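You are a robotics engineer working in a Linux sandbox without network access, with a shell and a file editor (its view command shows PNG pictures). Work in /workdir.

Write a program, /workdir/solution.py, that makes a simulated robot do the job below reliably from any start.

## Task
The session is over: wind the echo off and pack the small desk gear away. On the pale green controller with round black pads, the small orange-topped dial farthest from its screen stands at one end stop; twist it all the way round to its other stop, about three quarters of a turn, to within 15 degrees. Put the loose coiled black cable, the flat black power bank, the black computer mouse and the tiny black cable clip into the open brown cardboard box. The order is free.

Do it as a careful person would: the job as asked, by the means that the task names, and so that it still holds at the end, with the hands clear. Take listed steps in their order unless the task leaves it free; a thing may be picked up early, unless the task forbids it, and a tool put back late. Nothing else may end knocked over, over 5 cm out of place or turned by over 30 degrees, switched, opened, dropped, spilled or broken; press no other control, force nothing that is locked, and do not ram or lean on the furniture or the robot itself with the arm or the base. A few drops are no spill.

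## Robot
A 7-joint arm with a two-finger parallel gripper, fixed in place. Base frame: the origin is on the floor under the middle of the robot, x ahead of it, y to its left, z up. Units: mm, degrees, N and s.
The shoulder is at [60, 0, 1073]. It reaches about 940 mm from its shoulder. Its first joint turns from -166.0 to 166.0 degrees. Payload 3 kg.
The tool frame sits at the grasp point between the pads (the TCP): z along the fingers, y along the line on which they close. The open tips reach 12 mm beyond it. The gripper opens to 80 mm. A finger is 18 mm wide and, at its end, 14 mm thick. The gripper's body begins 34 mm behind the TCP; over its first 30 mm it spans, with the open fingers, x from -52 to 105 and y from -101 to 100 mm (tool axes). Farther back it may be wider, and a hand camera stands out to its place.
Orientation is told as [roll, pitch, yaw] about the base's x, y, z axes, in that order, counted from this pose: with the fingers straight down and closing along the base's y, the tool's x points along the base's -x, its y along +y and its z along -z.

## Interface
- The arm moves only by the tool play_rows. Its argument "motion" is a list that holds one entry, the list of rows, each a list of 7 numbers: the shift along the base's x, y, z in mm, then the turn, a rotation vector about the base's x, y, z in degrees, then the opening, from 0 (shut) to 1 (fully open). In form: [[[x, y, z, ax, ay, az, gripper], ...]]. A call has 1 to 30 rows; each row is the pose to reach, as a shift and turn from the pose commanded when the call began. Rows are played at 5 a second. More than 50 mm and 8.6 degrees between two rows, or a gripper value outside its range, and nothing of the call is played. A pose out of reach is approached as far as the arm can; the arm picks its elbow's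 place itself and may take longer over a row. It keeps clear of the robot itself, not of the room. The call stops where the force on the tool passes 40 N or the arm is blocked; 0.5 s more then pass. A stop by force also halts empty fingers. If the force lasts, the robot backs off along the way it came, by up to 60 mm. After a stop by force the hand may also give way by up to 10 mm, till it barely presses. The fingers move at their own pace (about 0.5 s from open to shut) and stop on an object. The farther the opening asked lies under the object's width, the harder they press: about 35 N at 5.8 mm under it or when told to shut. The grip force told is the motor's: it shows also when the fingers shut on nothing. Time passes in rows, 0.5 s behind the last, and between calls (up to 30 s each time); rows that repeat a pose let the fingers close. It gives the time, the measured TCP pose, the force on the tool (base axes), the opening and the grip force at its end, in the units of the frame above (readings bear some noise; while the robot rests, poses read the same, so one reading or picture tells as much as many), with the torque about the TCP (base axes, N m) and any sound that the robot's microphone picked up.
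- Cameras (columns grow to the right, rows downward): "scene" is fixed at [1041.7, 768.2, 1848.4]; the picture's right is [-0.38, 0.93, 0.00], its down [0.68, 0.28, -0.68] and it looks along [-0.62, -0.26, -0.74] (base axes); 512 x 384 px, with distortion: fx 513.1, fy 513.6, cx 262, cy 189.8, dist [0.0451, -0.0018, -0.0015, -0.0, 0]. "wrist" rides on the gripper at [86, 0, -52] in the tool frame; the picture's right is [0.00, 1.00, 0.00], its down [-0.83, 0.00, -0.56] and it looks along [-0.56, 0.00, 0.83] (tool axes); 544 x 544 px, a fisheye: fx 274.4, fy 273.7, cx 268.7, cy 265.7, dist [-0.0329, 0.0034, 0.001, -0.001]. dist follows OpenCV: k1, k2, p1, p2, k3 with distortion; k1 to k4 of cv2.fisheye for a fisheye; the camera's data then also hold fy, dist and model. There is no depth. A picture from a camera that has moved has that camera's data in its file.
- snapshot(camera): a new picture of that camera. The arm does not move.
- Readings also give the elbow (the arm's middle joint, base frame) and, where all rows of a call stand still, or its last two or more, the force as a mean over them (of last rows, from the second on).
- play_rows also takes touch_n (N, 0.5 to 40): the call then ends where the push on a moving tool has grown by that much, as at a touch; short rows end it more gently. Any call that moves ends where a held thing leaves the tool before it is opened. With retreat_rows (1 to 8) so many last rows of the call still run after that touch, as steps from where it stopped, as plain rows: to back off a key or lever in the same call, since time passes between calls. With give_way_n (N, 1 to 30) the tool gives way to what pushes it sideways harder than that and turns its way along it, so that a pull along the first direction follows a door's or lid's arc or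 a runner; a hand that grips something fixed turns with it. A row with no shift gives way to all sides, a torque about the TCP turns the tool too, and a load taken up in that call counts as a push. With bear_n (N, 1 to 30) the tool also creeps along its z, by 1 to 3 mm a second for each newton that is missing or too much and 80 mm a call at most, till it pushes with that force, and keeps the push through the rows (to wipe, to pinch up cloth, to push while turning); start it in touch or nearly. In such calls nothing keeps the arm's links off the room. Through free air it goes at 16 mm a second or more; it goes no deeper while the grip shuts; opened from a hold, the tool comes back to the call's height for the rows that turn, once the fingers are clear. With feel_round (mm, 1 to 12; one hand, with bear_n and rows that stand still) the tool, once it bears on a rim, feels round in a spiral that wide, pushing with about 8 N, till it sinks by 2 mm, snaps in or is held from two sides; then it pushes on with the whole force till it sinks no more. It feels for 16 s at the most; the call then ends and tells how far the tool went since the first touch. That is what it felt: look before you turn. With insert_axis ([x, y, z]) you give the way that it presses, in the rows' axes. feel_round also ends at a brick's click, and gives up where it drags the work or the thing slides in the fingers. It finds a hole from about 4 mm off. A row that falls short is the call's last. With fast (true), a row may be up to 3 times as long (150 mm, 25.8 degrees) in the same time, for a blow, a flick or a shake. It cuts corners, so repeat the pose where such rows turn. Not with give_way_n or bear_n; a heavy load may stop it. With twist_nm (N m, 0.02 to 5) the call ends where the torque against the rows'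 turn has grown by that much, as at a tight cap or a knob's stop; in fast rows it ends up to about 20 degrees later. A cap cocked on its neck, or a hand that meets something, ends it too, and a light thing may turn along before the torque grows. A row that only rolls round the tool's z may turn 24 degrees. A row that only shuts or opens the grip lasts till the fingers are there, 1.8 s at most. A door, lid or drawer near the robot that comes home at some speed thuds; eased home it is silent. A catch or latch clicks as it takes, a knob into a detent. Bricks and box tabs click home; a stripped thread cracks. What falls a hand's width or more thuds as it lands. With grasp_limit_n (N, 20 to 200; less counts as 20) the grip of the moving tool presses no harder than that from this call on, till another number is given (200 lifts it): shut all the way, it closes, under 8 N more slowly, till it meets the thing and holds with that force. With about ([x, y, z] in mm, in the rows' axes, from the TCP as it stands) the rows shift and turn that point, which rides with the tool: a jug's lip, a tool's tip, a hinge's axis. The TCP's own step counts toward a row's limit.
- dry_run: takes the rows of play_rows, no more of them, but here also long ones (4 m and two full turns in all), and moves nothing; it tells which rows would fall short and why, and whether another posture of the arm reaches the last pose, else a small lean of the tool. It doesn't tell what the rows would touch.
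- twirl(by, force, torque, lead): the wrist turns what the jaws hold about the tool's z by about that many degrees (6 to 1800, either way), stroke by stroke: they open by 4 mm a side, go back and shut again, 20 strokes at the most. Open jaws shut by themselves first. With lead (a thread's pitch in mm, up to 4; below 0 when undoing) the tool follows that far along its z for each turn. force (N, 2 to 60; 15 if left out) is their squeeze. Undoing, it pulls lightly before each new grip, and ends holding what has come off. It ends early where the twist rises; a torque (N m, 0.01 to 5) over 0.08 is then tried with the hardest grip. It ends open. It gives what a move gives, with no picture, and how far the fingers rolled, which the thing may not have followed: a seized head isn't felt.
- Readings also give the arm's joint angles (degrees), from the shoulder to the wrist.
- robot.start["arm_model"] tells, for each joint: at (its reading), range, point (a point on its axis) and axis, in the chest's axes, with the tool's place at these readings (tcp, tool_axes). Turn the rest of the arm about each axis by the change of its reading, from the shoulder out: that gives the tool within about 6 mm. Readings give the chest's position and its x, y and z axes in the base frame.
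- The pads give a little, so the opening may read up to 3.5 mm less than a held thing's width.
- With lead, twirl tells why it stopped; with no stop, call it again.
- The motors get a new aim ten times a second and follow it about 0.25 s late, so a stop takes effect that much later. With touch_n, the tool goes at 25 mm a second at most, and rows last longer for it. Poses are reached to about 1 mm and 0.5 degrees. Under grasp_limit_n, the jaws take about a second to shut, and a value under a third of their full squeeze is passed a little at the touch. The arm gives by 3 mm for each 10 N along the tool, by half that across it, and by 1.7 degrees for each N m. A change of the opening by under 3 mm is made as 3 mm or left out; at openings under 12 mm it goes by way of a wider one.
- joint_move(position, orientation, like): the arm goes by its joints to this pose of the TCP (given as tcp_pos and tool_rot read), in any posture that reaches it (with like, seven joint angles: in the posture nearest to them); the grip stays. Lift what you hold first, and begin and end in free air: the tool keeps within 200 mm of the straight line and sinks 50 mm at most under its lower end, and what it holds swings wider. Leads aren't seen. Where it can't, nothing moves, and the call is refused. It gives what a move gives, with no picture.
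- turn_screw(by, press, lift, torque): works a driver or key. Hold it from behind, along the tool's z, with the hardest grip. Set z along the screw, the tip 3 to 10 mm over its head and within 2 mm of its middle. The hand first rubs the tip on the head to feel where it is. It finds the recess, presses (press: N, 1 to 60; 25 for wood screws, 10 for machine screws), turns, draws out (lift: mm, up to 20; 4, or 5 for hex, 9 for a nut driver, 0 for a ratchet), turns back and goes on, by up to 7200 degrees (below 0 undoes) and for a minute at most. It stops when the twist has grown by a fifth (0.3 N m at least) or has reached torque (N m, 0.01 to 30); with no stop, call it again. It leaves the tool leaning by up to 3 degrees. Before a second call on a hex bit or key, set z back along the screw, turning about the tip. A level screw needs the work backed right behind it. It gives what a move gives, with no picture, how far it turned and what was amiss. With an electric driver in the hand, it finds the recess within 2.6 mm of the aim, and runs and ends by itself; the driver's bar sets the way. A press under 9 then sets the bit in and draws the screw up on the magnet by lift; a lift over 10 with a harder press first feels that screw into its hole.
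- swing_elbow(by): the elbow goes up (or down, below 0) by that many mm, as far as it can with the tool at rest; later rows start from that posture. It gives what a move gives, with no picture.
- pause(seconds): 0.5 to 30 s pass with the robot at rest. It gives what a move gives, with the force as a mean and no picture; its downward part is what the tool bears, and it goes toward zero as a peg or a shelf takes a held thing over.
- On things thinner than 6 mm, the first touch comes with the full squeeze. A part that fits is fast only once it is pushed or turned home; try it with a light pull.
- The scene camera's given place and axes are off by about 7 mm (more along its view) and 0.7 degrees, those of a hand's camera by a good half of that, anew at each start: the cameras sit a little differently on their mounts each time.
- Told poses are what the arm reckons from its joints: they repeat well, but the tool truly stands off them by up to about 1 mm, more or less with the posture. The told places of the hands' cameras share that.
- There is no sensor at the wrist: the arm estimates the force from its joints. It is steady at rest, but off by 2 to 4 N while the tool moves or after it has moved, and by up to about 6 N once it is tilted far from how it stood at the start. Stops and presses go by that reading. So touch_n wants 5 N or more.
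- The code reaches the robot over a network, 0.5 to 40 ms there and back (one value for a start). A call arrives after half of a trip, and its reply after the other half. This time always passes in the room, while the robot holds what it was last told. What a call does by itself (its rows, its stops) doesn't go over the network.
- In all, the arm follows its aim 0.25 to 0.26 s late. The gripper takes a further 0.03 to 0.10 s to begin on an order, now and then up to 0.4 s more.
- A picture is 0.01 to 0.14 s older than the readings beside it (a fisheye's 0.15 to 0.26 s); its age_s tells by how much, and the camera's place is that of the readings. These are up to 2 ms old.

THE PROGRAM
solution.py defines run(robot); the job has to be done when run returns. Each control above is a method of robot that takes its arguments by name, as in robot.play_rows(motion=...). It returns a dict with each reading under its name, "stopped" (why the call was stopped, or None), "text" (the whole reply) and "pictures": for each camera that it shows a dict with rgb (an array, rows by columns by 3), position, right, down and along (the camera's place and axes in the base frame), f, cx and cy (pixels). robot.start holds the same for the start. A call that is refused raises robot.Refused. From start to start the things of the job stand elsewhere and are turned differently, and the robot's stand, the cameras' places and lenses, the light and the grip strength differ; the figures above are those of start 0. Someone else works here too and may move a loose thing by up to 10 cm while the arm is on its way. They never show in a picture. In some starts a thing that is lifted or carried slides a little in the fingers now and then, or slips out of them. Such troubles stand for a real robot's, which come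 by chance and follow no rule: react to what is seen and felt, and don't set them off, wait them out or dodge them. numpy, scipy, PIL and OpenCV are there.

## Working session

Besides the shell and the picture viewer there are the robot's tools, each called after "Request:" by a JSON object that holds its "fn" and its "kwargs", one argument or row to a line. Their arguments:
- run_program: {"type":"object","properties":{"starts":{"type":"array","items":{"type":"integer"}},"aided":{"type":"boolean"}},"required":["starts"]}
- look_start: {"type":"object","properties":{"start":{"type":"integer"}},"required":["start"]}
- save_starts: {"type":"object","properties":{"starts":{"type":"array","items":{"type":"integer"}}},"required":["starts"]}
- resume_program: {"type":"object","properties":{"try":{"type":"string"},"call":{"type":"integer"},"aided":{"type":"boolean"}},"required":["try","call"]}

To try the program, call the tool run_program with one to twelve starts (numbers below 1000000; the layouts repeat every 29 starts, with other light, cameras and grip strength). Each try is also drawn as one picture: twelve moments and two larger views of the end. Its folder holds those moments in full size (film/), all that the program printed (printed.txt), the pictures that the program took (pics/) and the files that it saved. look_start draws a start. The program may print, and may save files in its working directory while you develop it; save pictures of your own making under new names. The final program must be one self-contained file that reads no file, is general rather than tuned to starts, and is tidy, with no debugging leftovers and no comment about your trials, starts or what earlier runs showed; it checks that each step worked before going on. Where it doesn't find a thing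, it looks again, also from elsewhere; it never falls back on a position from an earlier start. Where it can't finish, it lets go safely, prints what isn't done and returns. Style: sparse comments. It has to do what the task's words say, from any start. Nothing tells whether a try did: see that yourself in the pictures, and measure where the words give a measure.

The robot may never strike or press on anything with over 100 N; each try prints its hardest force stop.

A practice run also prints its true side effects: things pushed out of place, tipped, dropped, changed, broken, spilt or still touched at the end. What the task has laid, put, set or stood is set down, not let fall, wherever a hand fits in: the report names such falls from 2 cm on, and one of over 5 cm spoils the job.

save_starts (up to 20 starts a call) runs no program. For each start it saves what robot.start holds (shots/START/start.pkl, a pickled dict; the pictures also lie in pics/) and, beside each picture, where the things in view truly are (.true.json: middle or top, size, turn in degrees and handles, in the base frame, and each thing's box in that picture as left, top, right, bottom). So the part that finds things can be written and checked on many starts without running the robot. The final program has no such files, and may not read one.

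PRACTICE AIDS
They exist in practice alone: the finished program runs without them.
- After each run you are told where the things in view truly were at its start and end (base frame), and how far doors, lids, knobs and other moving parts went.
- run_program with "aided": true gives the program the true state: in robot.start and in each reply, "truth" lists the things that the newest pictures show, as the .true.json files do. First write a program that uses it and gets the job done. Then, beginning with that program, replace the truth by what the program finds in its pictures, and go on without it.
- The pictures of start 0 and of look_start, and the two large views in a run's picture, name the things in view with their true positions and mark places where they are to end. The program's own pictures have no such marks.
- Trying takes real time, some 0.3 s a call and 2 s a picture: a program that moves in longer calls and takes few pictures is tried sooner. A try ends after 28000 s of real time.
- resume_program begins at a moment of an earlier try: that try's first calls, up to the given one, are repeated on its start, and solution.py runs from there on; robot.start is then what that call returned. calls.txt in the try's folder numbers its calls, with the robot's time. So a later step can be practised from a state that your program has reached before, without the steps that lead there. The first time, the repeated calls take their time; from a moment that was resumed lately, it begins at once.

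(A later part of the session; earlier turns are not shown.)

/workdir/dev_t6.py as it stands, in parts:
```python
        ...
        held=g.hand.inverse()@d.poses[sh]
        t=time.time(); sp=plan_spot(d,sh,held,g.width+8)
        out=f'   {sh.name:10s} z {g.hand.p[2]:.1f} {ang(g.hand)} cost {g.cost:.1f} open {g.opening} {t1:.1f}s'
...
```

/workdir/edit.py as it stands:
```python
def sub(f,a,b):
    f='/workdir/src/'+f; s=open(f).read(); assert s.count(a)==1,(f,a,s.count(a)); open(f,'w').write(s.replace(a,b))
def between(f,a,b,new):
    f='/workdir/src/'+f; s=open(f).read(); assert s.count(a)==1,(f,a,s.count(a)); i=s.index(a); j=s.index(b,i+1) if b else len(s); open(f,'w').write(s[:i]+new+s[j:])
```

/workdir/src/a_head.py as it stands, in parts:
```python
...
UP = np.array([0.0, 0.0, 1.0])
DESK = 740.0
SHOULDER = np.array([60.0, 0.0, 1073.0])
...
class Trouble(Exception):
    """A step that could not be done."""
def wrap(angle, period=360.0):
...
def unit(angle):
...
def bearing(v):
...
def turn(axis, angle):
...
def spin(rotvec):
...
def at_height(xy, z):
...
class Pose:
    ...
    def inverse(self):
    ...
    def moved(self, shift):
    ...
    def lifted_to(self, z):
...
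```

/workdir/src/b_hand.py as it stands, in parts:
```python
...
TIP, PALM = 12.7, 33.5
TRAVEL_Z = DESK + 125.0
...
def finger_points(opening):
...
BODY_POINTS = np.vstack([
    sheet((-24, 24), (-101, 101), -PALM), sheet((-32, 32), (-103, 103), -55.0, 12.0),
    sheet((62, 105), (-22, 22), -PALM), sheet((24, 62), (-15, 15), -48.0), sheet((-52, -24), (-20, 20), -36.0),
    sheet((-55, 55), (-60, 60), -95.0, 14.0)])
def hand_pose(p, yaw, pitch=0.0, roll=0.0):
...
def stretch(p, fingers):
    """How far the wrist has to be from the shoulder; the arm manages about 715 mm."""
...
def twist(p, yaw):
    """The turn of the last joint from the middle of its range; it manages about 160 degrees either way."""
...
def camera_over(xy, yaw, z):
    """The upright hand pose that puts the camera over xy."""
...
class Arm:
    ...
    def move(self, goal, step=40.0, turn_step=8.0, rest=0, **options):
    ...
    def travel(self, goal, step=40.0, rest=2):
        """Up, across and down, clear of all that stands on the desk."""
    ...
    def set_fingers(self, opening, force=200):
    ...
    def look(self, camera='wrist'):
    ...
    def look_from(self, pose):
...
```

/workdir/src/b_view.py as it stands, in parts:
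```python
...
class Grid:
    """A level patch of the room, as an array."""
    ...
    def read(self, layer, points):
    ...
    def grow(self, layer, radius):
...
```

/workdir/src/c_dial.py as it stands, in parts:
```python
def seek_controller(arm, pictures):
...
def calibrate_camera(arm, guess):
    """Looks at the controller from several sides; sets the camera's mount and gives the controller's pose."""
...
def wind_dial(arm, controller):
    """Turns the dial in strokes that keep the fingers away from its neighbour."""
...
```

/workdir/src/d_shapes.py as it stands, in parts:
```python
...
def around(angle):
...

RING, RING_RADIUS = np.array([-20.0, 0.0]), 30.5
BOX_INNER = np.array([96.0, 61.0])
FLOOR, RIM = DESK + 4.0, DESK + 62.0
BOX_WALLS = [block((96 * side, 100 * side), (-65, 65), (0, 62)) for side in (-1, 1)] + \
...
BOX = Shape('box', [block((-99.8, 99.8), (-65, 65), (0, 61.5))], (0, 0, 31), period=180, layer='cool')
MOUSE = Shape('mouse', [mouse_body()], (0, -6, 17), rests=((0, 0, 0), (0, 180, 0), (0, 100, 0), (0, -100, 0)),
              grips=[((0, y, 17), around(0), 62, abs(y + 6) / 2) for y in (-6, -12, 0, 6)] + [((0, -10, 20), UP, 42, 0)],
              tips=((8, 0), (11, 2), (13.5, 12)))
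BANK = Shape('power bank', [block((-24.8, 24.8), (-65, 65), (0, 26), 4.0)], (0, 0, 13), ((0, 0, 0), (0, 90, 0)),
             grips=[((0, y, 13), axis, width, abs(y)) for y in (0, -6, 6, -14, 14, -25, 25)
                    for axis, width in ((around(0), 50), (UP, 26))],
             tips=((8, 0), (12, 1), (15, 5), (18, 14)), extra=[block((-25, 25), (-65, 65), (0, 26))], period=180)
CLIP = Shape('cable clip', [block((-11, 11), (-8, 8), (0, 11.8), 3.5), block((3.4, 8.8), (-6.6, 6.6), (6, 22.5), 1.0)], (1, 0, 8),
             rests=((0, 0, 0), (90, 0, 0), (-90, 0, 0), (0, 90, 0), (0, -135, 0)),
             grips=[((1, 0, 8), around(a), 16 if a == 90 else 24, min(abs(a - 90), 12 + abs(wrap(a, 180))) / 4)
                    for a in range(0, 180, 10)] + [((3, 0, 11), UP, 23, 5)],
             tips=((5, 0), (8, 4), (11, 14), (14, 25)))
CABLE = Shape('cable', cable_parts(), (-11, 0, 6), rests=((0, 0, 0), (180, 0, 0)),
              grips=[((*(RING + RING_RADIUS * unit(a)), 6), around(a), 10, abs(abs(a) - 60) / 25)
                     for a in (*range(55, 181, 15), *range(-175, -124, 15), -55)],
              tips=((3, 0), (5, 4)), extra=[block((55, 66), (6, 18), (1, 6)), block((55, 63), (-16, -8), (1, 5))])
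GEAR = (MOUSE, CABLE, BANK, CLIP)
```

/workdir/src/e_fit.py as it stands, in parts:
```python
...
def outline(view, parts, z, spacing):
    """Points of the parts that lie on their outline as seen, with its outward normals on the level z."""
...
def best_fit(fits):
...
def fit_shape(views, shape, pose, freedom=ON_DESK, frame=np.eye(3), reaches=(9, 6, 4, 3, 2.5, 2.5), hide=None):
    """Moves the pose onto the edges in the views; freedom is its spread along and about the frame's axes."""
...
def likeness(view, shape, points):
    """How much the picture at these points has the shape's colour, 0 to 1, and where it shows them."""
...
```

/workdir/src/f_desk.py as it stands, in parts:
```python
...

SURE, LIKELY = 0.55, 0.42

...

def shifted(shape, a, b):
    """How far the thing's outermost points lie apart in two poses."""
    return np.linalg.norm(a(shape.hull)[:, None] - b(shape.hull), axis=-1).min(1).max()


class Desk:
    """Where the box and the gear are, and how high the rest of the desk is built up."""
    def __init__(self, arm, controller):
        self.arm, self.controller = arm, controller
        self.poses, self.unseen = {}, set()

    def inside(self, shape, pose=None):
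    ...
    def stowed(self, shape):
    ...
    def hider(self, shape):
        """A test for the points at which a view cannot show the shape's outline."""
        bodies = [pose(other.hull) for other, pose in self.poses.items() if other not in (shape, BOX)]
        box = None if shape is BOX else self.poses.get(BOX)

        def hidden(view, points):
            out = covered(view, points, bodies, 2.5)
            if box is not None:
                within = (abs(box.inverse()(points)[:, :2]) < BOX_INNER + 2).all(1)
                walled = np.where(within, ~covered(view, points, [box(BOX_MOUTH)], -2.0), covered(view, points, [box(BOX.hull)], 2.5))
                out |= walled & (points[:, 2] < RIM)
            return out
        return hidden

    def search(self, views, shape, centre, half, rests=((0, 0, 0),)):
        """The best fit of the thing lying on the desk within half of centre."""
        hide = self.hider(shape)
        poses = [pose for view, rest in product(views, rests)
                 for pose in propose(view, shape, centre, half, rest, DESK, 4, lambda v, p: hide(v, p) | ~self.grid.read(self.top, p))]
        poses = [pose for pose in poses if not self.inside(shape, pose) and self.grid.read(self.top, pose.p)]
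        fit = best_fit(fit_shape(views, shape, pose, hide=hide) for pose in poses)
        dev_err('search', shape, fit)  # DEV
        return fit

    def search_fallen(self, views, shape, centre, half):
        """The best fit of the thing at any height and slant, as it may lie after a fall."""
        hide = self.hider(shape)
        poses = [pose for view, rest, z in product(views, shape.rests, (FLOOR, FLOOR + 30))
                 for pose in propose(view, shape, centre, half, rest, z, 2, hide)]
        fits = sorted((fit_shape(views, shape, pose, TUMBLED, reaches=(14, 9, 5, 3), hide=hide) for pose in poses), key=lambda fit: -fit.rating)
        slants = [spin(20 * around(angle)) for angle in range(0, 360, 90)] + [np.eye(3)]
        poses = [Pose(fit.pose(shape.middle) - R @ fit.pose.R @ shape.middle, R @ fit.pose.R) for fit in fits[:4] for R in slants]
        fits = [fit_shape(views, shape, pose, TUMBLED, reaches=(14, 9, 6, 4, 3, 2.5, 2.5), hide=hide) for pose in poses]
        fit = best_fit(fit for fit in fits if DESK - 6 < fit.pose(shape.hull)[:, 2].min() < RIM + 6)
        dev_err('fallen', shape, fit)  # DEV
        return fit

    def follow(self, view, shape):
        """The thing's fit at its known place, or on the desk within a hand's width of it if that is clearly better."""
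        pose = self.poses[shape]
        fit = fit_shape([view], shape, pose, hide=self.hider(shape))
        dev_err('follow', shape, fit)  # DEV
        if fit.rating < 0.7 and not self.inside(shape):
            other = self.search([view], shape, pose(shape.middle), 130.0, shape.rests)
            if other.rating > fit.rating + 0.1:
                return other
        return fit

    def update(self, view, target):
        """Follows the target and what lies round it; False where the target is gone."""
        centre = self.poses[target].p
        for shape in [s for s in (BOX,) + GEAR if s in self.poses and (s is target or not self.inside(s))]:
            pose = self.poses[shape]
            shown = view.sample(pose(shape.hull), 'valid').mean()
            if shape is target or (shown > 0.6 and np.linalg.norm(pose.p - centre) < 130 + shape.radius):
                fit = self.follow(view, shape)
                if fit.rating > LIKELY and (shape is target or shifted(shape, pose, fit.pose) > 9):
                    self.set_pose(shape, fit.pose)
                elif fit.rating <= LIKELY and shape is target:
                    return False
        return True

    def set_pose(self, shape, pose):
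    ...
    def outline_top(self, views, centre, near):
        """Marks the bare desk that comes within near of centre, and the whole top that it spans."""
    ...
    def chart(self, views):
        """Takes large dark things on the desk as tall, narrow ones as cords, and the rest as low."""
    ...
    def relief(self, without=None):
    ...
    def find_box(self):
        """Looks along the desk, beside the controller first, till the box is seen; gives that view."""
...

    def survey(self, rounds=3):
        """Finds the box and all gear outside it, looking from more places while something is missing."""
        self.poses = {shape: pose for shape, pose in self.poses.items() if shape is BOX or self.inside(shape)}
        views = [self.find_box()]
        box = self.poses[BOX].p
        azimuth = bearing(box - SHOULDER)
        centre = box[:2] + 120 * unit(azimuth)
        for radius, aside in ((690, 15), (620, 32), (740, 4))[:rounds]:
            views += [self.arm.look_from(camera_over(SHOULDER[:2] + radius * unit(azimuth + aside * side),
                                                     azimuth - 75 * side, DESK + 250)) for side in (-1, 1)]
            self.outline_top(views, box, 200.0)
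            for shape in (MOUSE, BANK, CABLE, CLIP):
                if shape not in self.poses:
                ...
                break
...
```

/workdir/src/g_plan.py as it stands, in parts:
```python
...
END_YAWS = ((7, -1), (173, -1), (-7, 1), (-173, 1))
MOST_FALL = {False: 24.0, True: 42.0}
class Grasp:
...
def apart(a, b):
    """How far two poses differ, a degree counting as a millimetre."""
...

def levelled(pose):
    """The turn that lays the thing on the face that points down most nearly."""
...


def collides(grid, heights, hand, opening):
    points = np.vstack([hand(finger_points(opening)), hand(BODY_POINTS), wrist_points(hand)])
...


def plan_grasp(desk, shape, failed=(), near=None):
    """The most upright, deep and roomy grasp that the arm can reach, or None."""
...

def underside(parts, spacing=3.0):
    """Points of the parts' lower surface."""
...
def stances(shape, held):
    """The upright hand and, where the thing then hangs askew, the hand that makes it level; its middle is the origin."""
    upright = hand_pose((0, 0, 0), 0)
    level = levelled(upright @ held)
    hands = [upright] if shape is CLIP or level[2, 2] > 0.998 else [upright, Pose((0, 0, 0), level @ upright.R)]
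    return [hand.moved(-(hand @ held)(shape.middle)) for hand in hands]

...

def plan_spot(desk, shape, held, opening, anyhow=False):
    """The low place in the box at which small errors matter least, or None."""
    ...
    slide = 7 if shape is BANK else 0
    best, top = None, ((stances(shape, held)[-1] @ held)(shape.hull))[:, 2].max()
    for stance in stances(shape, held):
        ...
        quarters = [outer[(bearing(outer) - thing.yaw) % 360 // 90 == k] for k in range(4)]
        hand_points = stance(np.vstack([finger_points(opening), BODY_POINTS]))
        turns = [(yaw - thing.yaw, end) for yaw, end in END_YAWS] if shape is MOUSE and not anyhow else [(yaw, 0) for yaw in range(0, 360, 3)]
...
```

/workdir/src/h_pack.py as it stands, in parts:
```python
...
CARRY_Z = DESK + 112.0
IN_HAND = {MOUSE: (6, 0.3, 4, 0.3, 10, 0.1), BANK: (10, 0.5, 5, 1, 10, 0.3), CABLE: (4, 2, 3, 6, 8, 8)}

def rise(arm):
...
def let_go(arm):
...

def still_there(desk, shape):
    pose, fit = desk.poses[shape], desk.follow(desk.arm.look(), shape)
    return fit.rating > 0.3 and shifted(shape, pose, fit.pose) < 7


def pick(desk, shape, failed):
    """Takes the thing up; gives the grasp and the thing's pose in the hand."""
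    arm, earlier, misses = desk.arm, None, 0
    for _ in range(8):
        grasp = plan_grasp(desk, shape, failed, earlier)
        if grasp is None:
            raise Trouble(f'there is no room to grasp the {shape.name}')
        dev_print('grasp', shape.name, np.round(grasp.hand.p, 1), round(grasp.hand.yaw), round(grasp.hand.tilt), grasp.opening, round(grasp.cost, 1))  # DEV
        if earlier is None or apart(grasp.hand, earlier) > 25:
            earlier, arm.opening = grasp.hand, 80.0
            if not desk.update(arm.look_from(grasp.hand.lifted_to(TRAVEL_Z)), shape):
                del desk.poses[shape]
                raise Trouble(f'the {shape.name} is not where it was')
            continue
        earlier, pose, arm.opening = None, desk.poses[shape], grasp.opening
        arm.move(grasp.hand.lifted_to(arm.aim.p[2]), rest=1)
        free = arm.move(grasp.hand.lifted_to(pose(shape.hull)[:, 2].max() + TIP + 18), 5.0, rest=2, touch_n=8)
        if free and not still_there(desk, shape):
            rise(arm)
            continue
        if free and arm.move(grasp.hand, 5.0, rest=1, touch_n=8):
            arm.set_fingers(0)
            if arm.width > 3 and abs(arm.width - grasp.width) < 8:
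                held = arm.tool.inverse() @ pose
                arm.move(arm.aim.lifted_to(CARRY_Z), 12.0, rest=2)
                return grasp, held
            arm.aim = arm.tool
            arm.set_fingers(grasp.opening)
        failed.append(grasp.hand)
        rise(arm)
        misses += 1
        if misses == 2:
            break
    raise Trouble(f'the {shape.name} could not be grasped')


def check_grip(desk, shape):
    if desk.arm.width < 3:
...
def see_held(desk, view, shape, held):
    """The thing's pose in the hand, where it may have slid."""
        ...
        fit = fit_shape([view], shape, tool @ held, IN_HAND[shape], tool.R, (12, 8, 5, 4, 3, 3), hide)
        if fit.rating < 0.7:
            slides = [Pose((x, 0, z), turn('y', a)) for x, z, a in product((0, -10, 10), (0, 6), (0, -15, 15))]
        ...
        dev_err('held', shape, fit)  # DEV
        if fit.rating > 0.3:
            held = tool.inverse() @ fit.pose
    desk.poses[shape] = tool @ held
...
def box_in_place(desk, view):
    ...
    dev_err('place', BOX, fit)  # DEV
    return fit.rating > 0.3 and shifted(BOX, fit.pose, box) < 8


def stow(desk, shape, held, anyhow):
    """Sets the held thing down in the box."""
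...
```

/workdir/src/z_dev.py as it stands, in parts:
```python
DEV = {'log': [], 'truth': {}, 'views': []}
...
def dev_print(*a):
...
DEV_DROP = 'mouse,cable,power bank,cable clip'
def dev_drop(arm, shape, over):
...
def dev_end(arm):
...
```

```bash
cd /workdir && cat > e.py <<'E'
from edit import *
# shapes
sub('d_shapes.py','(0, 100, 0), (0, -100, 0))','(0, 118, 0), (0, -118, 0))')
sub('d_shapes.py','((0, -10, 20), UP, 42, 0)','((0, -10, 20), UP, 50, 0)')
sub('d_shapes.py',"*range(-175, -124, 15), -55)],","*range(-175, -124, 15), -55)] + [((45, 0.8, 4), around(90), 34, 25)],")
sub('d_shapes.py','''

RING, RING_RADIUS''','''
    def levelled(self, pose):
        """The pose, turned about the thing's middle into the nearest of its rests."""
        ups = [sign * spin(rest)[2] for rest in self.rests for sign in ((1, -1) if self.period == 180 else (1,))]
        up = max(ups, key=lambda up: pose.R[2] @ up)
        return self.turned(pose, Rotation.align_vectors([UP], [pose.R @ up])[0].as_matrix())

    def turned(self, pose, R):
        return Pose(pose(self.middle) - R @ pose.R @ self.middle, R @ pose.R)


RING, RING_RADIUS''')
# desk
sub('f_desk.py','self.poses, self.unseen = {}, set()','self.poses, self.lost_at, self.unseen = {}, {}, set()')
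sub('f_desk.py','[Pose(fit.pose(shape.middle) - R @ fit.pose.R @ shape.middle, R @ fit.pose.R) for fit','[shape.turned(fit.pose, R) for fit')
sub('f_desk.py','''        fit = best_fit(fit_shape(views, shape, pose, hide=hide) for pose in poses)
''','''        fits = [fit_shape(views, shape, pose, hide=hide) for pose in poses]
        fit = best_fit(fit for fit in fits if filled(views, shape, fit.pose))
''')
sub('f_desk.py','if DESK - 6 < fit.pose(shape.hull)[:, 2].min() < RIM + 6)','if DESK - 6 < fit.pose(shape.hull)[:, 2].min() < RIM + 6 and filled(views, shape, fit.pose))')
sub('f_desk.py','def shifted(','''def filled(views, shape, pose):
    """Whether the thing's place has its colour in one of the views."""
    points = pose(np.vstack([(part + part.mean(0)) / 2 for part in shape.parts]))
    return any(valid.any() and colour[valid].mean() > 0.6 for colour, valid in (likeness(view, shape, points) for view in views))


def shifted(''')
sub('f_desk.py','''                if fit.rating > LIKELY and (shape is target or shifted(shape, pose, fit.pose) > 9):
                    self.set_pose(shape, fit.pose)
                elif fit.rating <= LIKELY and shape is target:
                    return False
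''','''                moved = shifted(shape, pose, fit.pose) > 9
                if fit.rating > (LIKELY if moved else FAINT) and (shape is target or moved):
                    self.set_pose(shape, fit.pose)
                elif shape is target:
                    return False
''')
sub('f_desk.py','SURE, LIKELY = 0.55, 0.42','CLEAR, LIKELY, FAINT = 0.7, 0.42, 0.3')
sub('f_desk.py','if fit.rating < 0.7 and not','if fit.rating < CLEAR and not')
between('f_desk.py','    def survey(',None,'''    def survey(self, missing, rounds=3):
        """Looks for these things all over the desk, from more places while one is not found."""
        missing, views = list(missing), [self.find_box()]
        box = self.poses[BOX].p
        azimuth = bearing(box - SHOULDER)
        centre = box[:2] + 120 * unit(azimuth)
        for radius, aside, enough in ((690, 15, CLEAR), (620, 32, 0.65), (740, 4, 0.6))[:rounds]:
            views += [self.arm.look_from(camera_over(SHOULDER[:2] + radius * unit(azimuth + aside * side),
                                                     azimuth - 75 * side, DESK + 250)) for side in (-1, 1)]
            self.outline_top(views, box, 200.0)
            for shape in tuple(missing):
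                fit = self.search(views, shape, centre, 360.0)
                if fit.rating < CLEAR:
                    fit = best_fit([fit, self.search(views, shape, centre, 360.0, shape.rests[1:])])
                # The cable's thin leads never show as well as a solid outline.
                if fit.rating > enough - 0.15 * (shape is CABLE):
                    self.poses[shape] = fit.pose
                    missing.remove(shape)
            if not missing:
                break
        self.chart(views)

    def lose(self, shape, place):
        del self.poses[shape]
        self.lost_at[shape] = place


''')
sub('f_desk.py','''        bodies = [pose(other.hull) for other, pose in self.poses.items() if other not in (shape, BOX)]
''','''        bodies = [pose(other.hull) for other, pose in self.poses.items() if other not in (shape, BOX)]
''')
# plan
between('g_plan.py','def levelled','def collides','')
between('g_plan.py','def plan_grasp','def underside','''def strain(hand):
    """The cost of a hand pose for the arm; infinite where it cannot be had."""
    reach, turned = stretch(hand.p, hand.R[:, 2]), abs(twist(hand.p, hand.yaw))
    if reach > 710 or turned > 150 or hand.tilt > 52:
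        return np.inf
    return max(reach - 698, 0) / 2 + max(turned - 90, 0) / 30


def plan_grasp(desk, shape, failed=(), near=None):
    """The most square, deep and roomy grasp that the arm can reach, or None."""
    grid, flat = desk.grid, shape.levelled(desk.poses[shape])
    slant, foot = desk.poses[shape] @ flat.inverse(), flat(shape.hull)[:, 2].min()
    tight, roomy = grid.grow(desk.relief(), 2.5), grid.grow(desk.relief(without=shape), 9.0)
    pitches = [sign * angle for angle in (6, 12, 20, 28, 35, 42, 50) for sign in (-1, 1)] + [0]
    options = [(cost + tip_cost + abs(pitch) * (0.25 if shape is CLIP else 1.0) + abs(roll) * (0.5 + width / 80) + 9 - spare,
                flat(point), bearing(flat.R @ axis) + flip, pitch, roll, tip, width, min(80, width + 2 * spare))
               for point, axis, width, cost in shape.grips if abs(flat.R[2] @ axis) < 0.6
               for flip, (tip, tip_cost), pitch, roll, spare in product((-90, 90), shape.tips, pitches, (0, -5, 5, -10, 10, -16, 16), (9, 5))]
    best = None
    for cost, point, yaw, pitch, roll, tip, width, opening in sorted(options, key=lambda option: option[0]):
        if best and cost >= best.cost:
            break
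        hand = hand_pose(point, yaw, pitch, roll)
        hand = slant @ hand.moved(-6.0 * hand.R[:, 2]).lifted_to(foot + tip - TIP * hand.R[2, 2])
        cost += strain(hand)
        if cost == np.inf or collides(grid, tight, hand, opening):
            continue
        cost += 12 * collides(grid, roomy, hand, opening) + 40 * sum(apart(hand, other) < 12 for other in failed)
        cost += min(apart(hand, near), 30) / 6 if near else 0
        if best is None or cost < best.cost:
            best = Grasp(hand, width, opening, cost)
    return best


def open_shifts(desk, shape, pose, sliding=False):
    """Level shifts that bring the thing onto bare desk, the near and roomy ones first."""
    grid, points = desk.grid, underside([pose(part) for part in shape.solid], 8.0)
    free = desk.top & (desk.relief(without=shape) < DESK + 1)
    room = cv2.distanceTransform(free.astype(np.uint8), cv2.DIST_L2, 5) * grid.step
    shifts = at_height(Grid((0, 0), 70.0 if sliding else 300.0, 10.0).xy.reshape(-1, 2), 0.0)
    gaps = [grid.read(room, points + share * shifts[:, None]).min(1) for share in (1.0, 0.7, 0.4)]
    usable = (gaps[0] > 8) & ((np.min(gaps, 0) > 1) | (not sliding))
    far = np.linalg.norm((pose.p + shifts - SHOULDER)[:, :2], axis=1) - 700
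    merit = np.minimum(gaps[0], 50) - 0.1 * np.linalg.norm(shifts, axis=1) - 0.2 * np.maximum(far, 0)
    return shifts[usable][np.argsort(-merit[usable])[:40]]


def plan_drag(desk, shape):
    """The hand poses, on the thing's top, that draw it into the open; or None."""
    hull, heights = desk.poses[shape](shape.hull), desk.grid.grow(desk.relief(without=shape), 3.0)
    crown = hull[hull[:, 2] > hull[:, 2].max() - 1].mean(0)
    for shift, pitch, yaw in product(open_shifts(desk, shape, desk.poses[shape], True)[:5], (0, 15, -15, 30, -30), range(0, 360, 30)):
        hand = hand_pose(crown, yaw, pitch)
        hands = [hand.moved(share * shift - TIP * hand.R[:, 2]) for share in (0, 0.5, 1)]
        if all(strain(hand) < 1 and not collides(desk.grid, heights, hand, 4.0) for hand in hands):
            return hands[0], hands[-1]
    return None


def plan_aside(desk, shape, held):
    """A hand pose that lays the held thing on bare desk, or None."""
    heights = desk.grid.grow(desk.relief(without=shape), 8.0)
    for stance, yaw in product(stances(shape, held)[::-1], range(0, 360, 45)):
        hand = Pose.flat(desk.arm.tool.p, desk.arm.aim.yaw + yaw, 0.0) @ stance
        hand = hand.moved((DESK - (hand @ held)(shape.hull)[:, 2].min()) * UP)
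        for shift in open_shifts(desk, shape, hand @ held):
            if strain(hand.moved(shift)) < 1 and not collides(desk.grid, heights, hand.moved(shift), desk.arm.width + 8):
                return hand.moved(shift)
    return None


''')
between('g_plan.py','    level = levelled(upright @ held)','    return [hand.moved(-(hand','''    level = shape.levelled(upright @ held) @ held.inverse()
    hands = [upright, level] if shape is not CLIP and 3.5 < level.tilt < 50 else [upright]
''')
sub('g_plan.py','best, top = None, ((stances(shape, held)[-1] @ held)(shape.hull))[:, 2].max()','best, top = None, shape.levelled(stances(shape, held)[0] @ held)(shape.hull)[:, 2].max()')
# pack
between('h_pack.py','def still_there','def check_grip','''def still_there(desk, shape):
    pose, fit = desk.poses[shape], desk.follow(desk.arm.look(), shape)
    return fit.rating > FAINT and shifted(shape, pose, fit.pose) < 7


def look_at(desk, shape, pose):
    desk.arm.opening = 80.0
    if not desk.update(desk.arm.look_from(pose), shape):
        desk.lose(shape, desk.poses[shape].p)
        raise Trouble(f'the {shape.name} is not where it was')


def drag(desk, shape):
    """Draws a hemmed-in thing into the open with the fingertips on its top."""
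    arm, place = desk.arm, desk.poses[shape].p
    azimuth = bearing(place - SHOULDER)
    look_at(desk, shape, camera_over(place[:2] - 30 * unit(azimuth + 90), azimuth + 90, DESK + 170))
    hands = plan_drag(desk, shape) if desk.poses[shape](shape.hull)[:, 2].min() < DESK + 2 else None
    dev_print('drag', shape.name, hands and (np.round(hands[0].p, 1), np.round(hands[1].p - hands[0].p), round(hands[0].tilt)))  # DEV
    if hands is None:
        raise Trouble(f'there is no room to grasp the {shape.name}')
    start, finish = hands
    arm.opening = 4.0
    arm.travel(start.lifted_to(CARRY_Z))
    if arm.move(start.moved(10 * UP), 5.0, touch_n=7) and not arm.move(start.moved(-6 * UP), 2.0, touch_n=5):
        arm.move(finish.lifted_to(arm.aim.p[2]), 4.0, bear_n=7)
        arm.aim = arm.tool
        desk.poses[shape] = desk.poses[shape].moved(0.8 * (finish.p - start.p))
    rise(arm)


def pick(desk, shape, failed):
    """Takes the thing up; gives its pose in the hand."""
    arm, earlier, misses = desk.arm, None, 0
    for _ in range(10):
        grasp = plan_grasp(desk, shape, failed, earlier)
        if grasp is None:
            drag(desk, shape)
            earlier = None
            continue
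        dev_print('grasp', shape.name, np.round(grasp.hand.p, 1), round(grasp.hand.yaw), round(grasp.hand.tilt), grasp.opening, round(grasp.cost, 1))  # DEV
        pose = desk.poses[shape]
        above = grasp.hand.lifted_to(max(pose(shape.hull)[:, 2].max() + TIP + 18, grasp.hand.p[2]))
        if earlier is None or apart(grasp.hand, earlier) > 25:
            earlier = grasp.hand
            look_at(desk, shape, above.lifted_to(max(above.p[2] + 30, TRAVEL_Z)))
            continue
        earlier, arm.opening = None, grasp.opening
        arm.move(above.lifted_to(arm.aim.p[2]), rest=1)
        free = arm.move(above, 5.0, rest=2, touch_n=8)
        if free and not still_there(desk, shape):
            rise(arm)
            continue
        if free and arm.move(grasp.hand, 5.0, rest=1, touch_n=8):
            arm.set_fingers(0)
            if arm.width > 3 and abs(arm.width - grasp.width) < 5 + grasp.width / 8:
                held = arm.tool.inverse() @ pose
                arm.move(arm.aim.lifted_to(carry_height(shape, arm.aim, held)), 12.0, rest=2)
                return held
            arm.aim = arm.tool
            arm.set_fingers(grasp.opening)
        failed.append(grasp.hand)
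        rise(arm)
        misses += 1
        if misses == 2:
            break
    raise Trouble(f'the {shape.name} could not be grasped')


def carry_height(shape, hand, held):
    return max(CARRY_Z, RIM + 20 + hand.p[2] - (hand @ held)(shape.hull)[:, 2].min())


''')
sub('h_pack.py','''        del desk.poses[shape]
        raise Trouble(f'the {shape.name} slipped''','''        desk.lose(shape, desk.arm.tool.p)
        raise Trouble(f'the {shape.name} slipped''')
sub('h_pack.py','if fit.rating < 0.7:','if fit.rating < CLEAR:')
sub('h_pack.py','        if fit.rating > 0.3:\n            held','        if fit.rating > FAINT:\n            held')
sub('h_pack.py','return fit.rating > 0.3 and shifted(BOX','return fit.rating > FAINT and shifted(BOX')
sub('h_pack.py','MOUSE: (6, 0.3, 4, 0.3, 10, 0.1), BANK: (10, 0.5, 5, 1, 10, 0.3)','MOUSE: (6, 0.3, 4, 0.6, 10, 0.1), BANK: (10, 0.5, 5, 2, 10, 0.3)')
between('h_pack.py','def stow(',None,'''def release(desk, shape, held, fall):
    """Lets go of the held thing, which settles this far."""
    pose = desk.arm.tool @ held
    let_go(desk.arm)
    desk.poses[shape] = shape.levelled(pose).moved(-fall * UP)


def stow(desk, shape, held, anyhow):
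    """Sets the held thing down in the box; anyhow lets it lie on top of the others if need be."""
    arm, over, doubts, bumps = desk.arm, None, 0, 0
    for _ in range(9):
        view = arm.look()
        held = see_held(desk, view, shape, held)
        if over is not None and doubts < 2 and not box_in_place(desk, view):
            doubts += 1 if shifted(BOX, desk.poses[BOX], inspect_box(desk)) > 4 else 2
        spot = plan_spot(desk, shape, held, False) or (anyhow and plan_spot(desk, shape, held, True))
        if not spot:
            raise Trouble(f'there is no room for the {shape.name} in the box')
        dev_print('spot', shape.name, np.round(spot.hand.p, 1), round(spot.hand.yaw), round(spot.hand.tilt), round(spot.fall, 1), round(spot.risk), np.round(spot.dev, 1))  # DEV
        over = spot.entry.lifted_to(carry_height(shape, spot.entry, held))
        there = apart(arm.aim, over) < 15
        dev_drop(arm, shape, over)  # DEV
        if not arm.move(over, 25.0, 6.0, rest=2) or not there:
            continue
        if arm.move(spot.entry, 5.0, rest=1, touch_n=7):
            arm.move(spot.hand.lifted_to(spot.entry.p[2]), 2.0, touch_n=6)
            arm.move(arm.aim.lifted_to(spot.hand.p[2]), 2.5, rest=1, touch_n=7)
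        check_grip(desk, shape)
        fall = spot.fall + arm.tool.p[2] - spot.hand.p[2]
        dev_print('   down, fall', round(fall, 1))  # DEV
        if fall < MOST_FALL[anyhow] + 3 and (arm.tool @ held)(shape.hull)[:, 2].min() < RIM - 8:
            release(desk, shape, held, fall)
            desk.unseen.add(shape)
            return
        arm.move(over, 12.0, rest=2)
        bumps += 1
        if bumps == 2:
            break
        inspect_box(desk)
    raise Trouble(f'the {shape.name} could not be set down in the box')


def set_aside(desk, shape):
    """Lays the held thing on bare desk."""
    arm = desk.arm
    held = arm.tool.inverse() @ desk.poses[shape]
    hand = plan_aside(desk, shape, held) or arm.aim.lifted_to(DESK + TIP + 3)
    dev_print('aside', shape.name, np.round(hand.p, 1), round(hand.yaw), round(hand.tilt))  # DEV
    arm.move(hand.lifted_to(max(carry_height(shape, hand, held), arm.aim.p[2])), 25.0, 6.0)
    arm.move(hand, 4.0, rest=1, touch_n=7)
    check_grip(desk, shape)
    release(desk, shape, held, shape.levelled(arm.tool @ held)(shape.hull)[:, 2].min() - DESK)


def lookouts(arm, place):
    """Hand poses that look down on a place from its four sides, the handiest first."""
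    yaws = sorted(place.yaw + np.arange(4) * 90, key=lambda yaw: abs(wrap(yaw - arm.aim.yaw)) + 2 * max(abs(twist(place.p, yaw)) - 110, 0))
    return [camera_over(place.p[:2] - 40 * unit(yaw), yaw, DESK + 170) for yaw in yaws]


def inspect_box(desk):
    """Looks into the box and corrects where it and its contents are; gives the box's pose."""
    view = desk.arm.look_from(lookouts(desk.arm, desk.poses[BOX])[0])
    if not desk.update(view, BOX):
        view = desk.find_box()
    for shape in filter(desk.inside, GEAR):
        fit = desk.follow(view, shape)
        if fit.rating > LIKELY:
            desk.poses[shape] = fit.pose
        if fit.rating > 0.6:
            desk.unseen.discard(shape)
    return desk.poses[BOX]


def recover(desk, shape):
    """Looks for a thing round the place where it was lost, then all over the desk."""
    arm, place, fit = desk.arm, desk.lost_at.get(shape), best_fit([])
    arm.opening = 80.0
    if place is not None:
        poses = lookouts(arm, Pose.flat(place, desk.poses[BOX].yaw))
        views = [arm.look_from(pose) for pose in sorted(poses, key=lambda pose: twist(pose.p, pose.yaw))]
        fit = desk.search(views, shape, place, 200.0, shape.rests)
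        if fit.rating < CLEAR:
            fit = best_fit([fit, desk.search_fallen(views, shape, place, 130.0)])
    if fit.rating < CLEAR:
        desk.survey([shape], 1 if fit.rating > LIKELY else 3)
    if shape not in desk.poses and fit.rating > FAINT:
        desk.poses[shape] = fit.pose
    if shape not in desk.poses:
        raise Trouble(f'the {shape.name} was not found')
    if desk.inside(shape):
        inspect_box(desk)


def shove_mouse(desk):
    """Pushes the mouse flat against the nearer end wall with the spread fingertips; False where it lies there already."""
    arm, box = desk.arm, Pose.flat(desk.poses[BOX].p, desk.poses[BOX].yaw, 0.0)
    mouse, spread = box.inverse() @ desk.poses[MOUSE], 40.0
    yaw, end = min(END_YAWS, key=lambda e: abs(wrap(mouse.yaw - e[0])) + 500 * (e[1] * mouse(MOUSE.middle)[0] < 0))
    goal = MOUSE.turned(mouse, turn('z', yaw - mouse.yaw))
    goal = goal.moved([end * (BOX_INNER[0] - (end * goal(MOUSE.hull)[:, 0]).max()), 0, 0])
    behind = (end * mouse(MOUSE.hull)[:, 0]).min()
    if behind > (end * goal(MOUSE.hull)[:, 0]).min() - 4:
        return False
    # The fingers' row lies along the mouse's free flank.
    row = yaw - 180 * (abs(yaw) > 90)
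    fence = Pose.flat((0, 0), -row, 0.0)(goal(MOUSE.hull))
    flank = (end * fence[abs(abs(fence[:, 1]) - spread / 2 - 7) < 12, 0]).min()
    z = max(RIM, mouse(MOUSE.hull)[:, 2].max()) - PALM + 3
    flip = min((0, 180), key=lambda flip: abs(twist(box.p, box.yaw + row + flip)))
    start, finish = (box @ hand_pose((end * x, 0, z), row + flip) for x in (behind - 19, (flank - 9) / np.cos(np.radians(row))))
    if collides(desk.grid, desk.relief(), start, spread):
        return False
    arm.opening = spread
    if arm.travel(start.lifted_to(CARRY_Z)) and arm.move(start, 5.0, rest=1, touch_n=7):
        arm.move(finish, 4.0, rest=2, touch_n=8)
        desk.poses[MOUSE] = box @ goal.moved([-end * max(np.linalg.norm(finish.p - arm.tool.p) - 2, 0), 0, 0])
        arm.move(arm.aim.moved(-5 * end * box.R[:, 0]), 5.0)
    rise(arm)
    return True


''')
sub('g_plan.py','def plan_spot(desk, shape, held, opening, anyhow=False):','def plan_spot(desk, shape, held, anyhow):')
sub('g_plan.py','finger_points(opening), BODY_POINTS]))','finger_points(desk.arm.width + 8), BODY_POINTS]))')
E
python e.py
cat > src/y_run.py <<'E'
def pack_one(desk, shape, failed, anyhow):
    arm = desk.arm
    if shape not in desk.poses:
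        recover(desk, shape)
    if not desk.stowed(shape):
        held = pick(desk, shape, failed)
        try:
            stow(desk, shape, held, anyhow)
        except Trouble:
            if shape in desk.poses:
                set_aside(desk, shape)
            raise
        arm.opening = 80.0
        inspect_box(desk)
    for _ in range(2):
        if shape is MOUSE and desk.stowed(MOUSE) and not desk.inside(BANK) and shove_mouse(desk):
            arm.opening = 80.0
            inspect_box(desk)


def pack(desk, problems):
    """Packs the gear in the order in which it fits, with several tries for each thing."""
    desk.survey((MOUSE, BANK, CABLE, CLIP))
    failed, tries = {shape: [] for shape in GEAR}, dict.fromkeys(GEAR, 0)
    while True:
        left = [shape for shape in GEAR if not desk.stowed(shape) and tries[shape] < 5]
        if left:
            shape = left[0]
            tries[shape] += 1
            try:
                pack_one(desk, shape, failed[shape], tries[shape] > 1)
            except Trouble as trouble:
                dev_print('TROUBLE', trouble)  # DEV
                problems[shape] = trouble
        elif desk.unseen:
            # What could not be made out in the box must at least be gone from the desk.
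            desk.survey(desk.unseen, 1)
            desk.unseen.clear()
        else:
            return


def run(robot):
    arm, problems = Arm(robot), {}
    controller = calibrate_camera(arm, seek_controller(arm, robot.start['pictures']))
    if not DEV_DROP: wind_dial(arm, controller)  # DEV
    desk = Desk(arm, controller)
    pack(desk, problems)
    for shape in GEAR:
        if not desk.stowed(shape):
            print('Not done:', problems.get(shape, shape.name))
    dev_end(arm)  # DEV


E
sed -i 's/sp=plan_spot(d,sh,held,g.width+8)/d.arm.width=g.width; sp=plan_spot(d,sh,held,False)/' dev_t6.py; python dev_t6.py | head -10 | cut -c1-150; python build.py
```

```text
4
   mouse      z 760.7 [-0.0, -0.0, 55.0] cost 0.0 open 80 0.1s | spot [-27.0, -6.0, 26.5] 7 tcp z 770.2 fall 5.5 risk 15.0 [5.5 5.5 0.  8. ] 0.1s
   cable      z 755.7 [0.0, 0.0, 145.0] cost 0.2 open 28 0.1s | spot [40.0, -6.0, 20.5] -214 tcp z 770.2 fall 10.5 risk 13.3 [10.5 10.5  0.  13. ] 0.8
   power bank z 760.7 [-0.0, -0.0, -170.0] cost 0.7 open 68 0.1s | spot [29.0, 0.0, 30.0] -90 tcp z 777.7 fall 0.0 risk 22.1 [24. 15.  7.  9.] 0.8s
   cable clip z 764.2 [-10.0, 35.0, -175.0] cost 54.7 open 42 1.5s | spot [44.0, -39.0, 23.0] -162 tcp z 778.2 fall 0.0 risk 16.6 [ 2.  2.  0. 14.] 0.
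6
   mouse      z 763.7 [-5.0, -0.0, 60.0] cost 8.4 open 80 0.1s | spot [-27.0, 6.0, 23.5] -187 tcp z 770.2 fall 2.5 risk 11.1 [2.5 2.5 0.  8. ] 0.1s
   cable      z 755.7 [0.0, 0.0, -170.0] cost 0.2 open 28 0.1s | spot [40.0, 8.0, 20.5] -151 tcp z 770.2 fall 10.5 risk 14.1 [10.5 10.5  0.  13. ] 0.7
   power bank z 760.7 [-0.0, 0.0, 31.0] cost 0.0 open 68 0.1s | spot [29.0, -0.0, 30.0] 90 tcp z 777.7 fall 0.0 risk 21.6 [23. 14.  7.  9.] 0.8s
   cable clip z 757.4 [-0.0, 42.0, -81.0] cost 20.0 open 42 0.4s | spot [46.0, 40.0, 25.0] -83 tcp z 774.7 fall 0.0 risk 13.3 [ 3.  3.  0. 11.] 0.5s
1531 lines
```

Request:
{"fn": "run_program", "kwargs": {
  "starts": [2,7],
  "aided": true
}}

```text
start 2: the program ran to its end; ended at 612 s after 203 calls; force stops 0; side effects: power brick was dropped, not set down; mouse was dropped, not set down; power bank was let fall 6 cm into its place; computer mouse was let fall 8 cm into its place; cable clip was let fall 5 cm into its place; picture: runs/012_start2/film.png
truly, at the start (base frame, mm): pad controller echo dial middle [586.0, 220.0, 768.0], turned to 270.0 degrees (shut 0.0, open 270.0); coiled cable middle [283.0, 512.0, 747.0], turned 147.0 degrees; tape box middle [166.0, 449.0, 771.0], turned -45.0 degrees; power bank middle [255.0, 636.0, 753.0], turned -45.0 degrees; computer mouse middle [72.0, 617.0, 761.0], turned -160.0 degrees; cable clip middle [342.0, 561.0, 751.0], turned -97.0 degrees; computer mouse scroll wheel middle [84.0, 592.0, 767.0], turned to -0.0 degrees (shut 0.0, open 360.0); computer keyboard right key middle [-84.0, 743.0, 747.0], slid to -0.0 (shut 0.0, open 2.0)
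truly, at the end (base frame, mm): pad controller echo dial middle [586.0, 220.0, 768.0], turned to 270.0 degrees (shut 0.0, open 270.0); coiled cable middle [137.0, 457.0, 751.0], turned 110.0 degrees; tape box middle [153.0, 436.0, 771.0], turned -35.0 degrees; power bank middle [131.0, 462.0, 771.0], turned 55.0 degrees; computer mouse middle [207.0, 401.0, 765.0], turned 141.0 degrees; cable clip middle [197.0, 427.0, 791.0], turned -35.0 degrees; charging pad middle [115.0, 751.0, 745.0], turned -45.0 degrees; midi keyboard middle d key middle [246.0, 851.0, 794.0], turned to -0.0 degrees (shut 0.0, open 3.0); midi keyboard middle e key middle [272.0, 842.0, 794.0], turned to -0.0 degrees (shut 0.0, open 3.0); midi keyboard middle g key middle [299.0, 804.0, 794.0], turned to -0.0 degrees (shut 0.0, open 3.0); midi keyboard middle f key middle [286.0, 827.0, 794.0], turned to -0.0 degrees (shut 0.0, open 3.0); midi keyboard middle c key middle [237.0, 877.0, 794.0], turned to -0.0 degrees (shut 0.0, open 3.0); midi keyboard middle a key middle [316.0, 788.0, 794.0], turned to -0.0 degrees (shut 0.0, open 3.0); midi keyboard tenor b key middle [222.0, 891.0, 794.0], turned to -0.0 degrees (shut 0.0, open 3.0); midi keyboard tenor a key middle [200.0, 904.0, 794.0], turned to -0.0 degrees (shut 0.0, open 3.0); computer keyboard delete key middle [-37.0, 813.0, 753.0], slid to -0.0 (shut 0.0, open 2.0)
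truly, parts that move: pad controller echo dial turns from 0 (shut) to 270 (open) degrees: 270 at the start, 270 to 270 on the way, 270 at the end; computer mouse scroll wheel turns from 0 (shut) to 360 (open) degrees: -0 at the start, -0 to 1 on the way, 1 at the end; computer keyboard right key slides from 0 (shut) to 2 (open) mm: -0 at the start, -0 to -0 on the way, -0 at the end; pad controller pad eight slides from 0 (shut) to 2 (open) mm: -0 at the start, -0 to -0 on the way, -0 at the end; pad controller pad thirteen slides from 0 (shut) to 2 (open) mm: -0 at the start, -0 to -0 on the way, -0 at the end; pad controller pad seven slides from 0 (shut) to 2 (open) mm: -0 at the start, -0 to -0 on the way, -0 at the end; pad controller pad fourteen slides from 0 (shut) to 2 (open) mm: -0 at the start, -0 to -0 on the way, -0 at the end; pad controller pad three slides from 0 (shut) to 2 (open) mm: -0 at the start, -0 to -0 on the way, -0 at the end
Not done: there is no room to grasp the cable clip

start 7: the program crashed; ended at 662 s after 255 calls; force stops 0; side effects: mouse was dropped, not set down; cable clip was dropped, not set down; computer mouse was let fall 8 cm into its place; cable clip was let fall 9 cm into its place; picture: runs/012_start7/film.png
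truly, at the start (base frame, mm): pad controller echo dial middle [656.0, 290.0, 768.0], turned to 270.0 degrees (shut 0.0, open 270.0); coiled cable middle [375.0, 564.0, 747.0], turned 129.0 degrees; tape box middle [240.0, 508.0, 771.0], turned -36.0 degrees; power bank middle [235.0, 687.0, 753.0], turned 47.0 degrees; computer mouse middle [70.0, 633.0, 761.0], turned 45.0 degrees; cable clip middle [260.0, 745.0, 751.0], turned -12.0 degrees; pad controller pad one middle [402.0, 396.0, 762.0], slid to -0.0 (shut 0.0, open 2.0); pad controller rec key middle [345.0, 363.0, 762.0], slid to -0.0 (shut 0.0, open 2.0); pad controller stop key middle [360.0, 342.0, 762.0], slid to -0.0 (shut 0.0, open 2.0); pad controller pad two middle [430.0, 355.0, 762.0], slid to -0.0 (shut 0.0, open 2.0); pad controller play key middle [375.0, 321.0, 762.0], slid to -0.0 (shut 0.0, open 2.0); pad controller pad six middle [454.0, 402.0, 762.0], slid to -0.0 (shut 0.0, open 2.0); pad controller undo key middle [390.0, 299.0, 762.0], slid to -0.0 (shut 0.0, open 2.0); pad controller pad seven middle [482.0, 361.0, 762.0], slid to -0.0 (shut 0.0, open 2.0); pad controller roll pad middle [424.0, 290.0, 762.0], slid to -0.0 (shut 0.0, open 2.0); pad controller pad three middle [459.0, 314.0, 762.0], slid to -0.0 (shut 0.0, open 2.0)
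truly, at the end (base frame, mm): pad controller echo dial middle [656.0, 290.0, 768.0], turned to 270.0 degrees (shut 0.0, open 270.0); coiled cable middle [257.0, 502.0, 751.0], turned -74.0 degrees; tape box middle [230.0, 519.0, 771.0], turned -37.0 degrees; power bank middle [248.0, 497.0, 783.0], turned 93.0 degrees; computer mouse middle [191.0, 555.0, 765.0], turned 174.0 degrees; cable clip middle [232.0, 577.0, 752.0], turned 22.0 degrees; pad controller pad one middle [402.0, 396.0, 762.0], slid to -0.0 (shut 0.0, open 2.0); pad controller pad eleven middle [477.0, 449.0, 762.0], slid to -0.0 (shut 0.0, open 2.0); pad controller pad six middle [454.0, 402.0, 762.0], slid to -0.0 (shut 0.0, open 2.0); pad controller rec key middle [345.0, 363.0, 762.0], slid to -0.0 (shut 0.0, open 2.0); pad controller pad two middle [430.0, 355.0, 762.0], slid to -0.0 (shut 0.0, open 2.0); pad controller stop key middle [360.0, 342.0, 762.0], slid to -0.0 (shut 0.0, open 2.0); pad controller pad twelve middle [506.0, 408.0, 762.0], slid to -0.0 (shut 0.0, open 2.0); pad controller play key middle [375.0, 321.0, 762.0], slid to -0.0 (shut 0.0, open 2.0); pad controller pad seven middle [482.0, 361.0, 762.0], slid to -0.0 (shut 0.0, open 2.0); pad controller undo key middle [390.0, 299.0, 762.0], slid to -0.0 (shut 0.0, open 2.0)
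truly, parts that move: pad controller echo dial turns from 0 (shut) to 270 (open) degrees: 270 at the start, 270 to 270 on the way, 270 at the end; pad controller pad one slides from 0 (shut) to 2 (open) mm: -0 at the start, -0 to -0 on the way, -0 at the end; pad controller rec key slides from 0 (shut) to 2 (open) mm: -0 at the start, -0 to -0 on the way, -0 at the end; pad controller stop key slides from 0 (shut) to 2 (open) mm: -0 at the start, -0 to -0 on the way, -0 at the end; pad controller pad two slides from 0 (shut) to 2 (open) mm: -0 at the start, -0 to -0 on the way, -0 at the end; pad controller play key slides from 0 (shut) to 2 (open) mm: -0 at the start, -0 to -0 on the way, -0 at the end; pad controller pad six slides from 0 (shut) to 2 (open) mm: -0 at the start, -0 to -0 on the way, -0 at the end; pad controller undo key slides from 0 (shut) to 2 (open) mm: -0 at the start, -0 to -0 on the way, -0 at the end
Traceback (most recent call last):
  File "solution.py", line 1464, in run
    pack(desk, problems)
    ~~~~^^^^^^^^^^^^^^^^
  File "solution.py", line 1453, in pack
    desk.survey(desk.unseen, 1)
    ~~~~~~~~~~~^^^^^^^^^^^^^^^^
  File "solution.py", line 974, in survey
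    missing, views = list(missing), [self.find_box()]
                                     ~~~~~~~~~~~~~^^
  File "solution.py", line 970, in find_box
    raise Trouble('the box was not found')
<run_path>.Trouble: the box was not found
```

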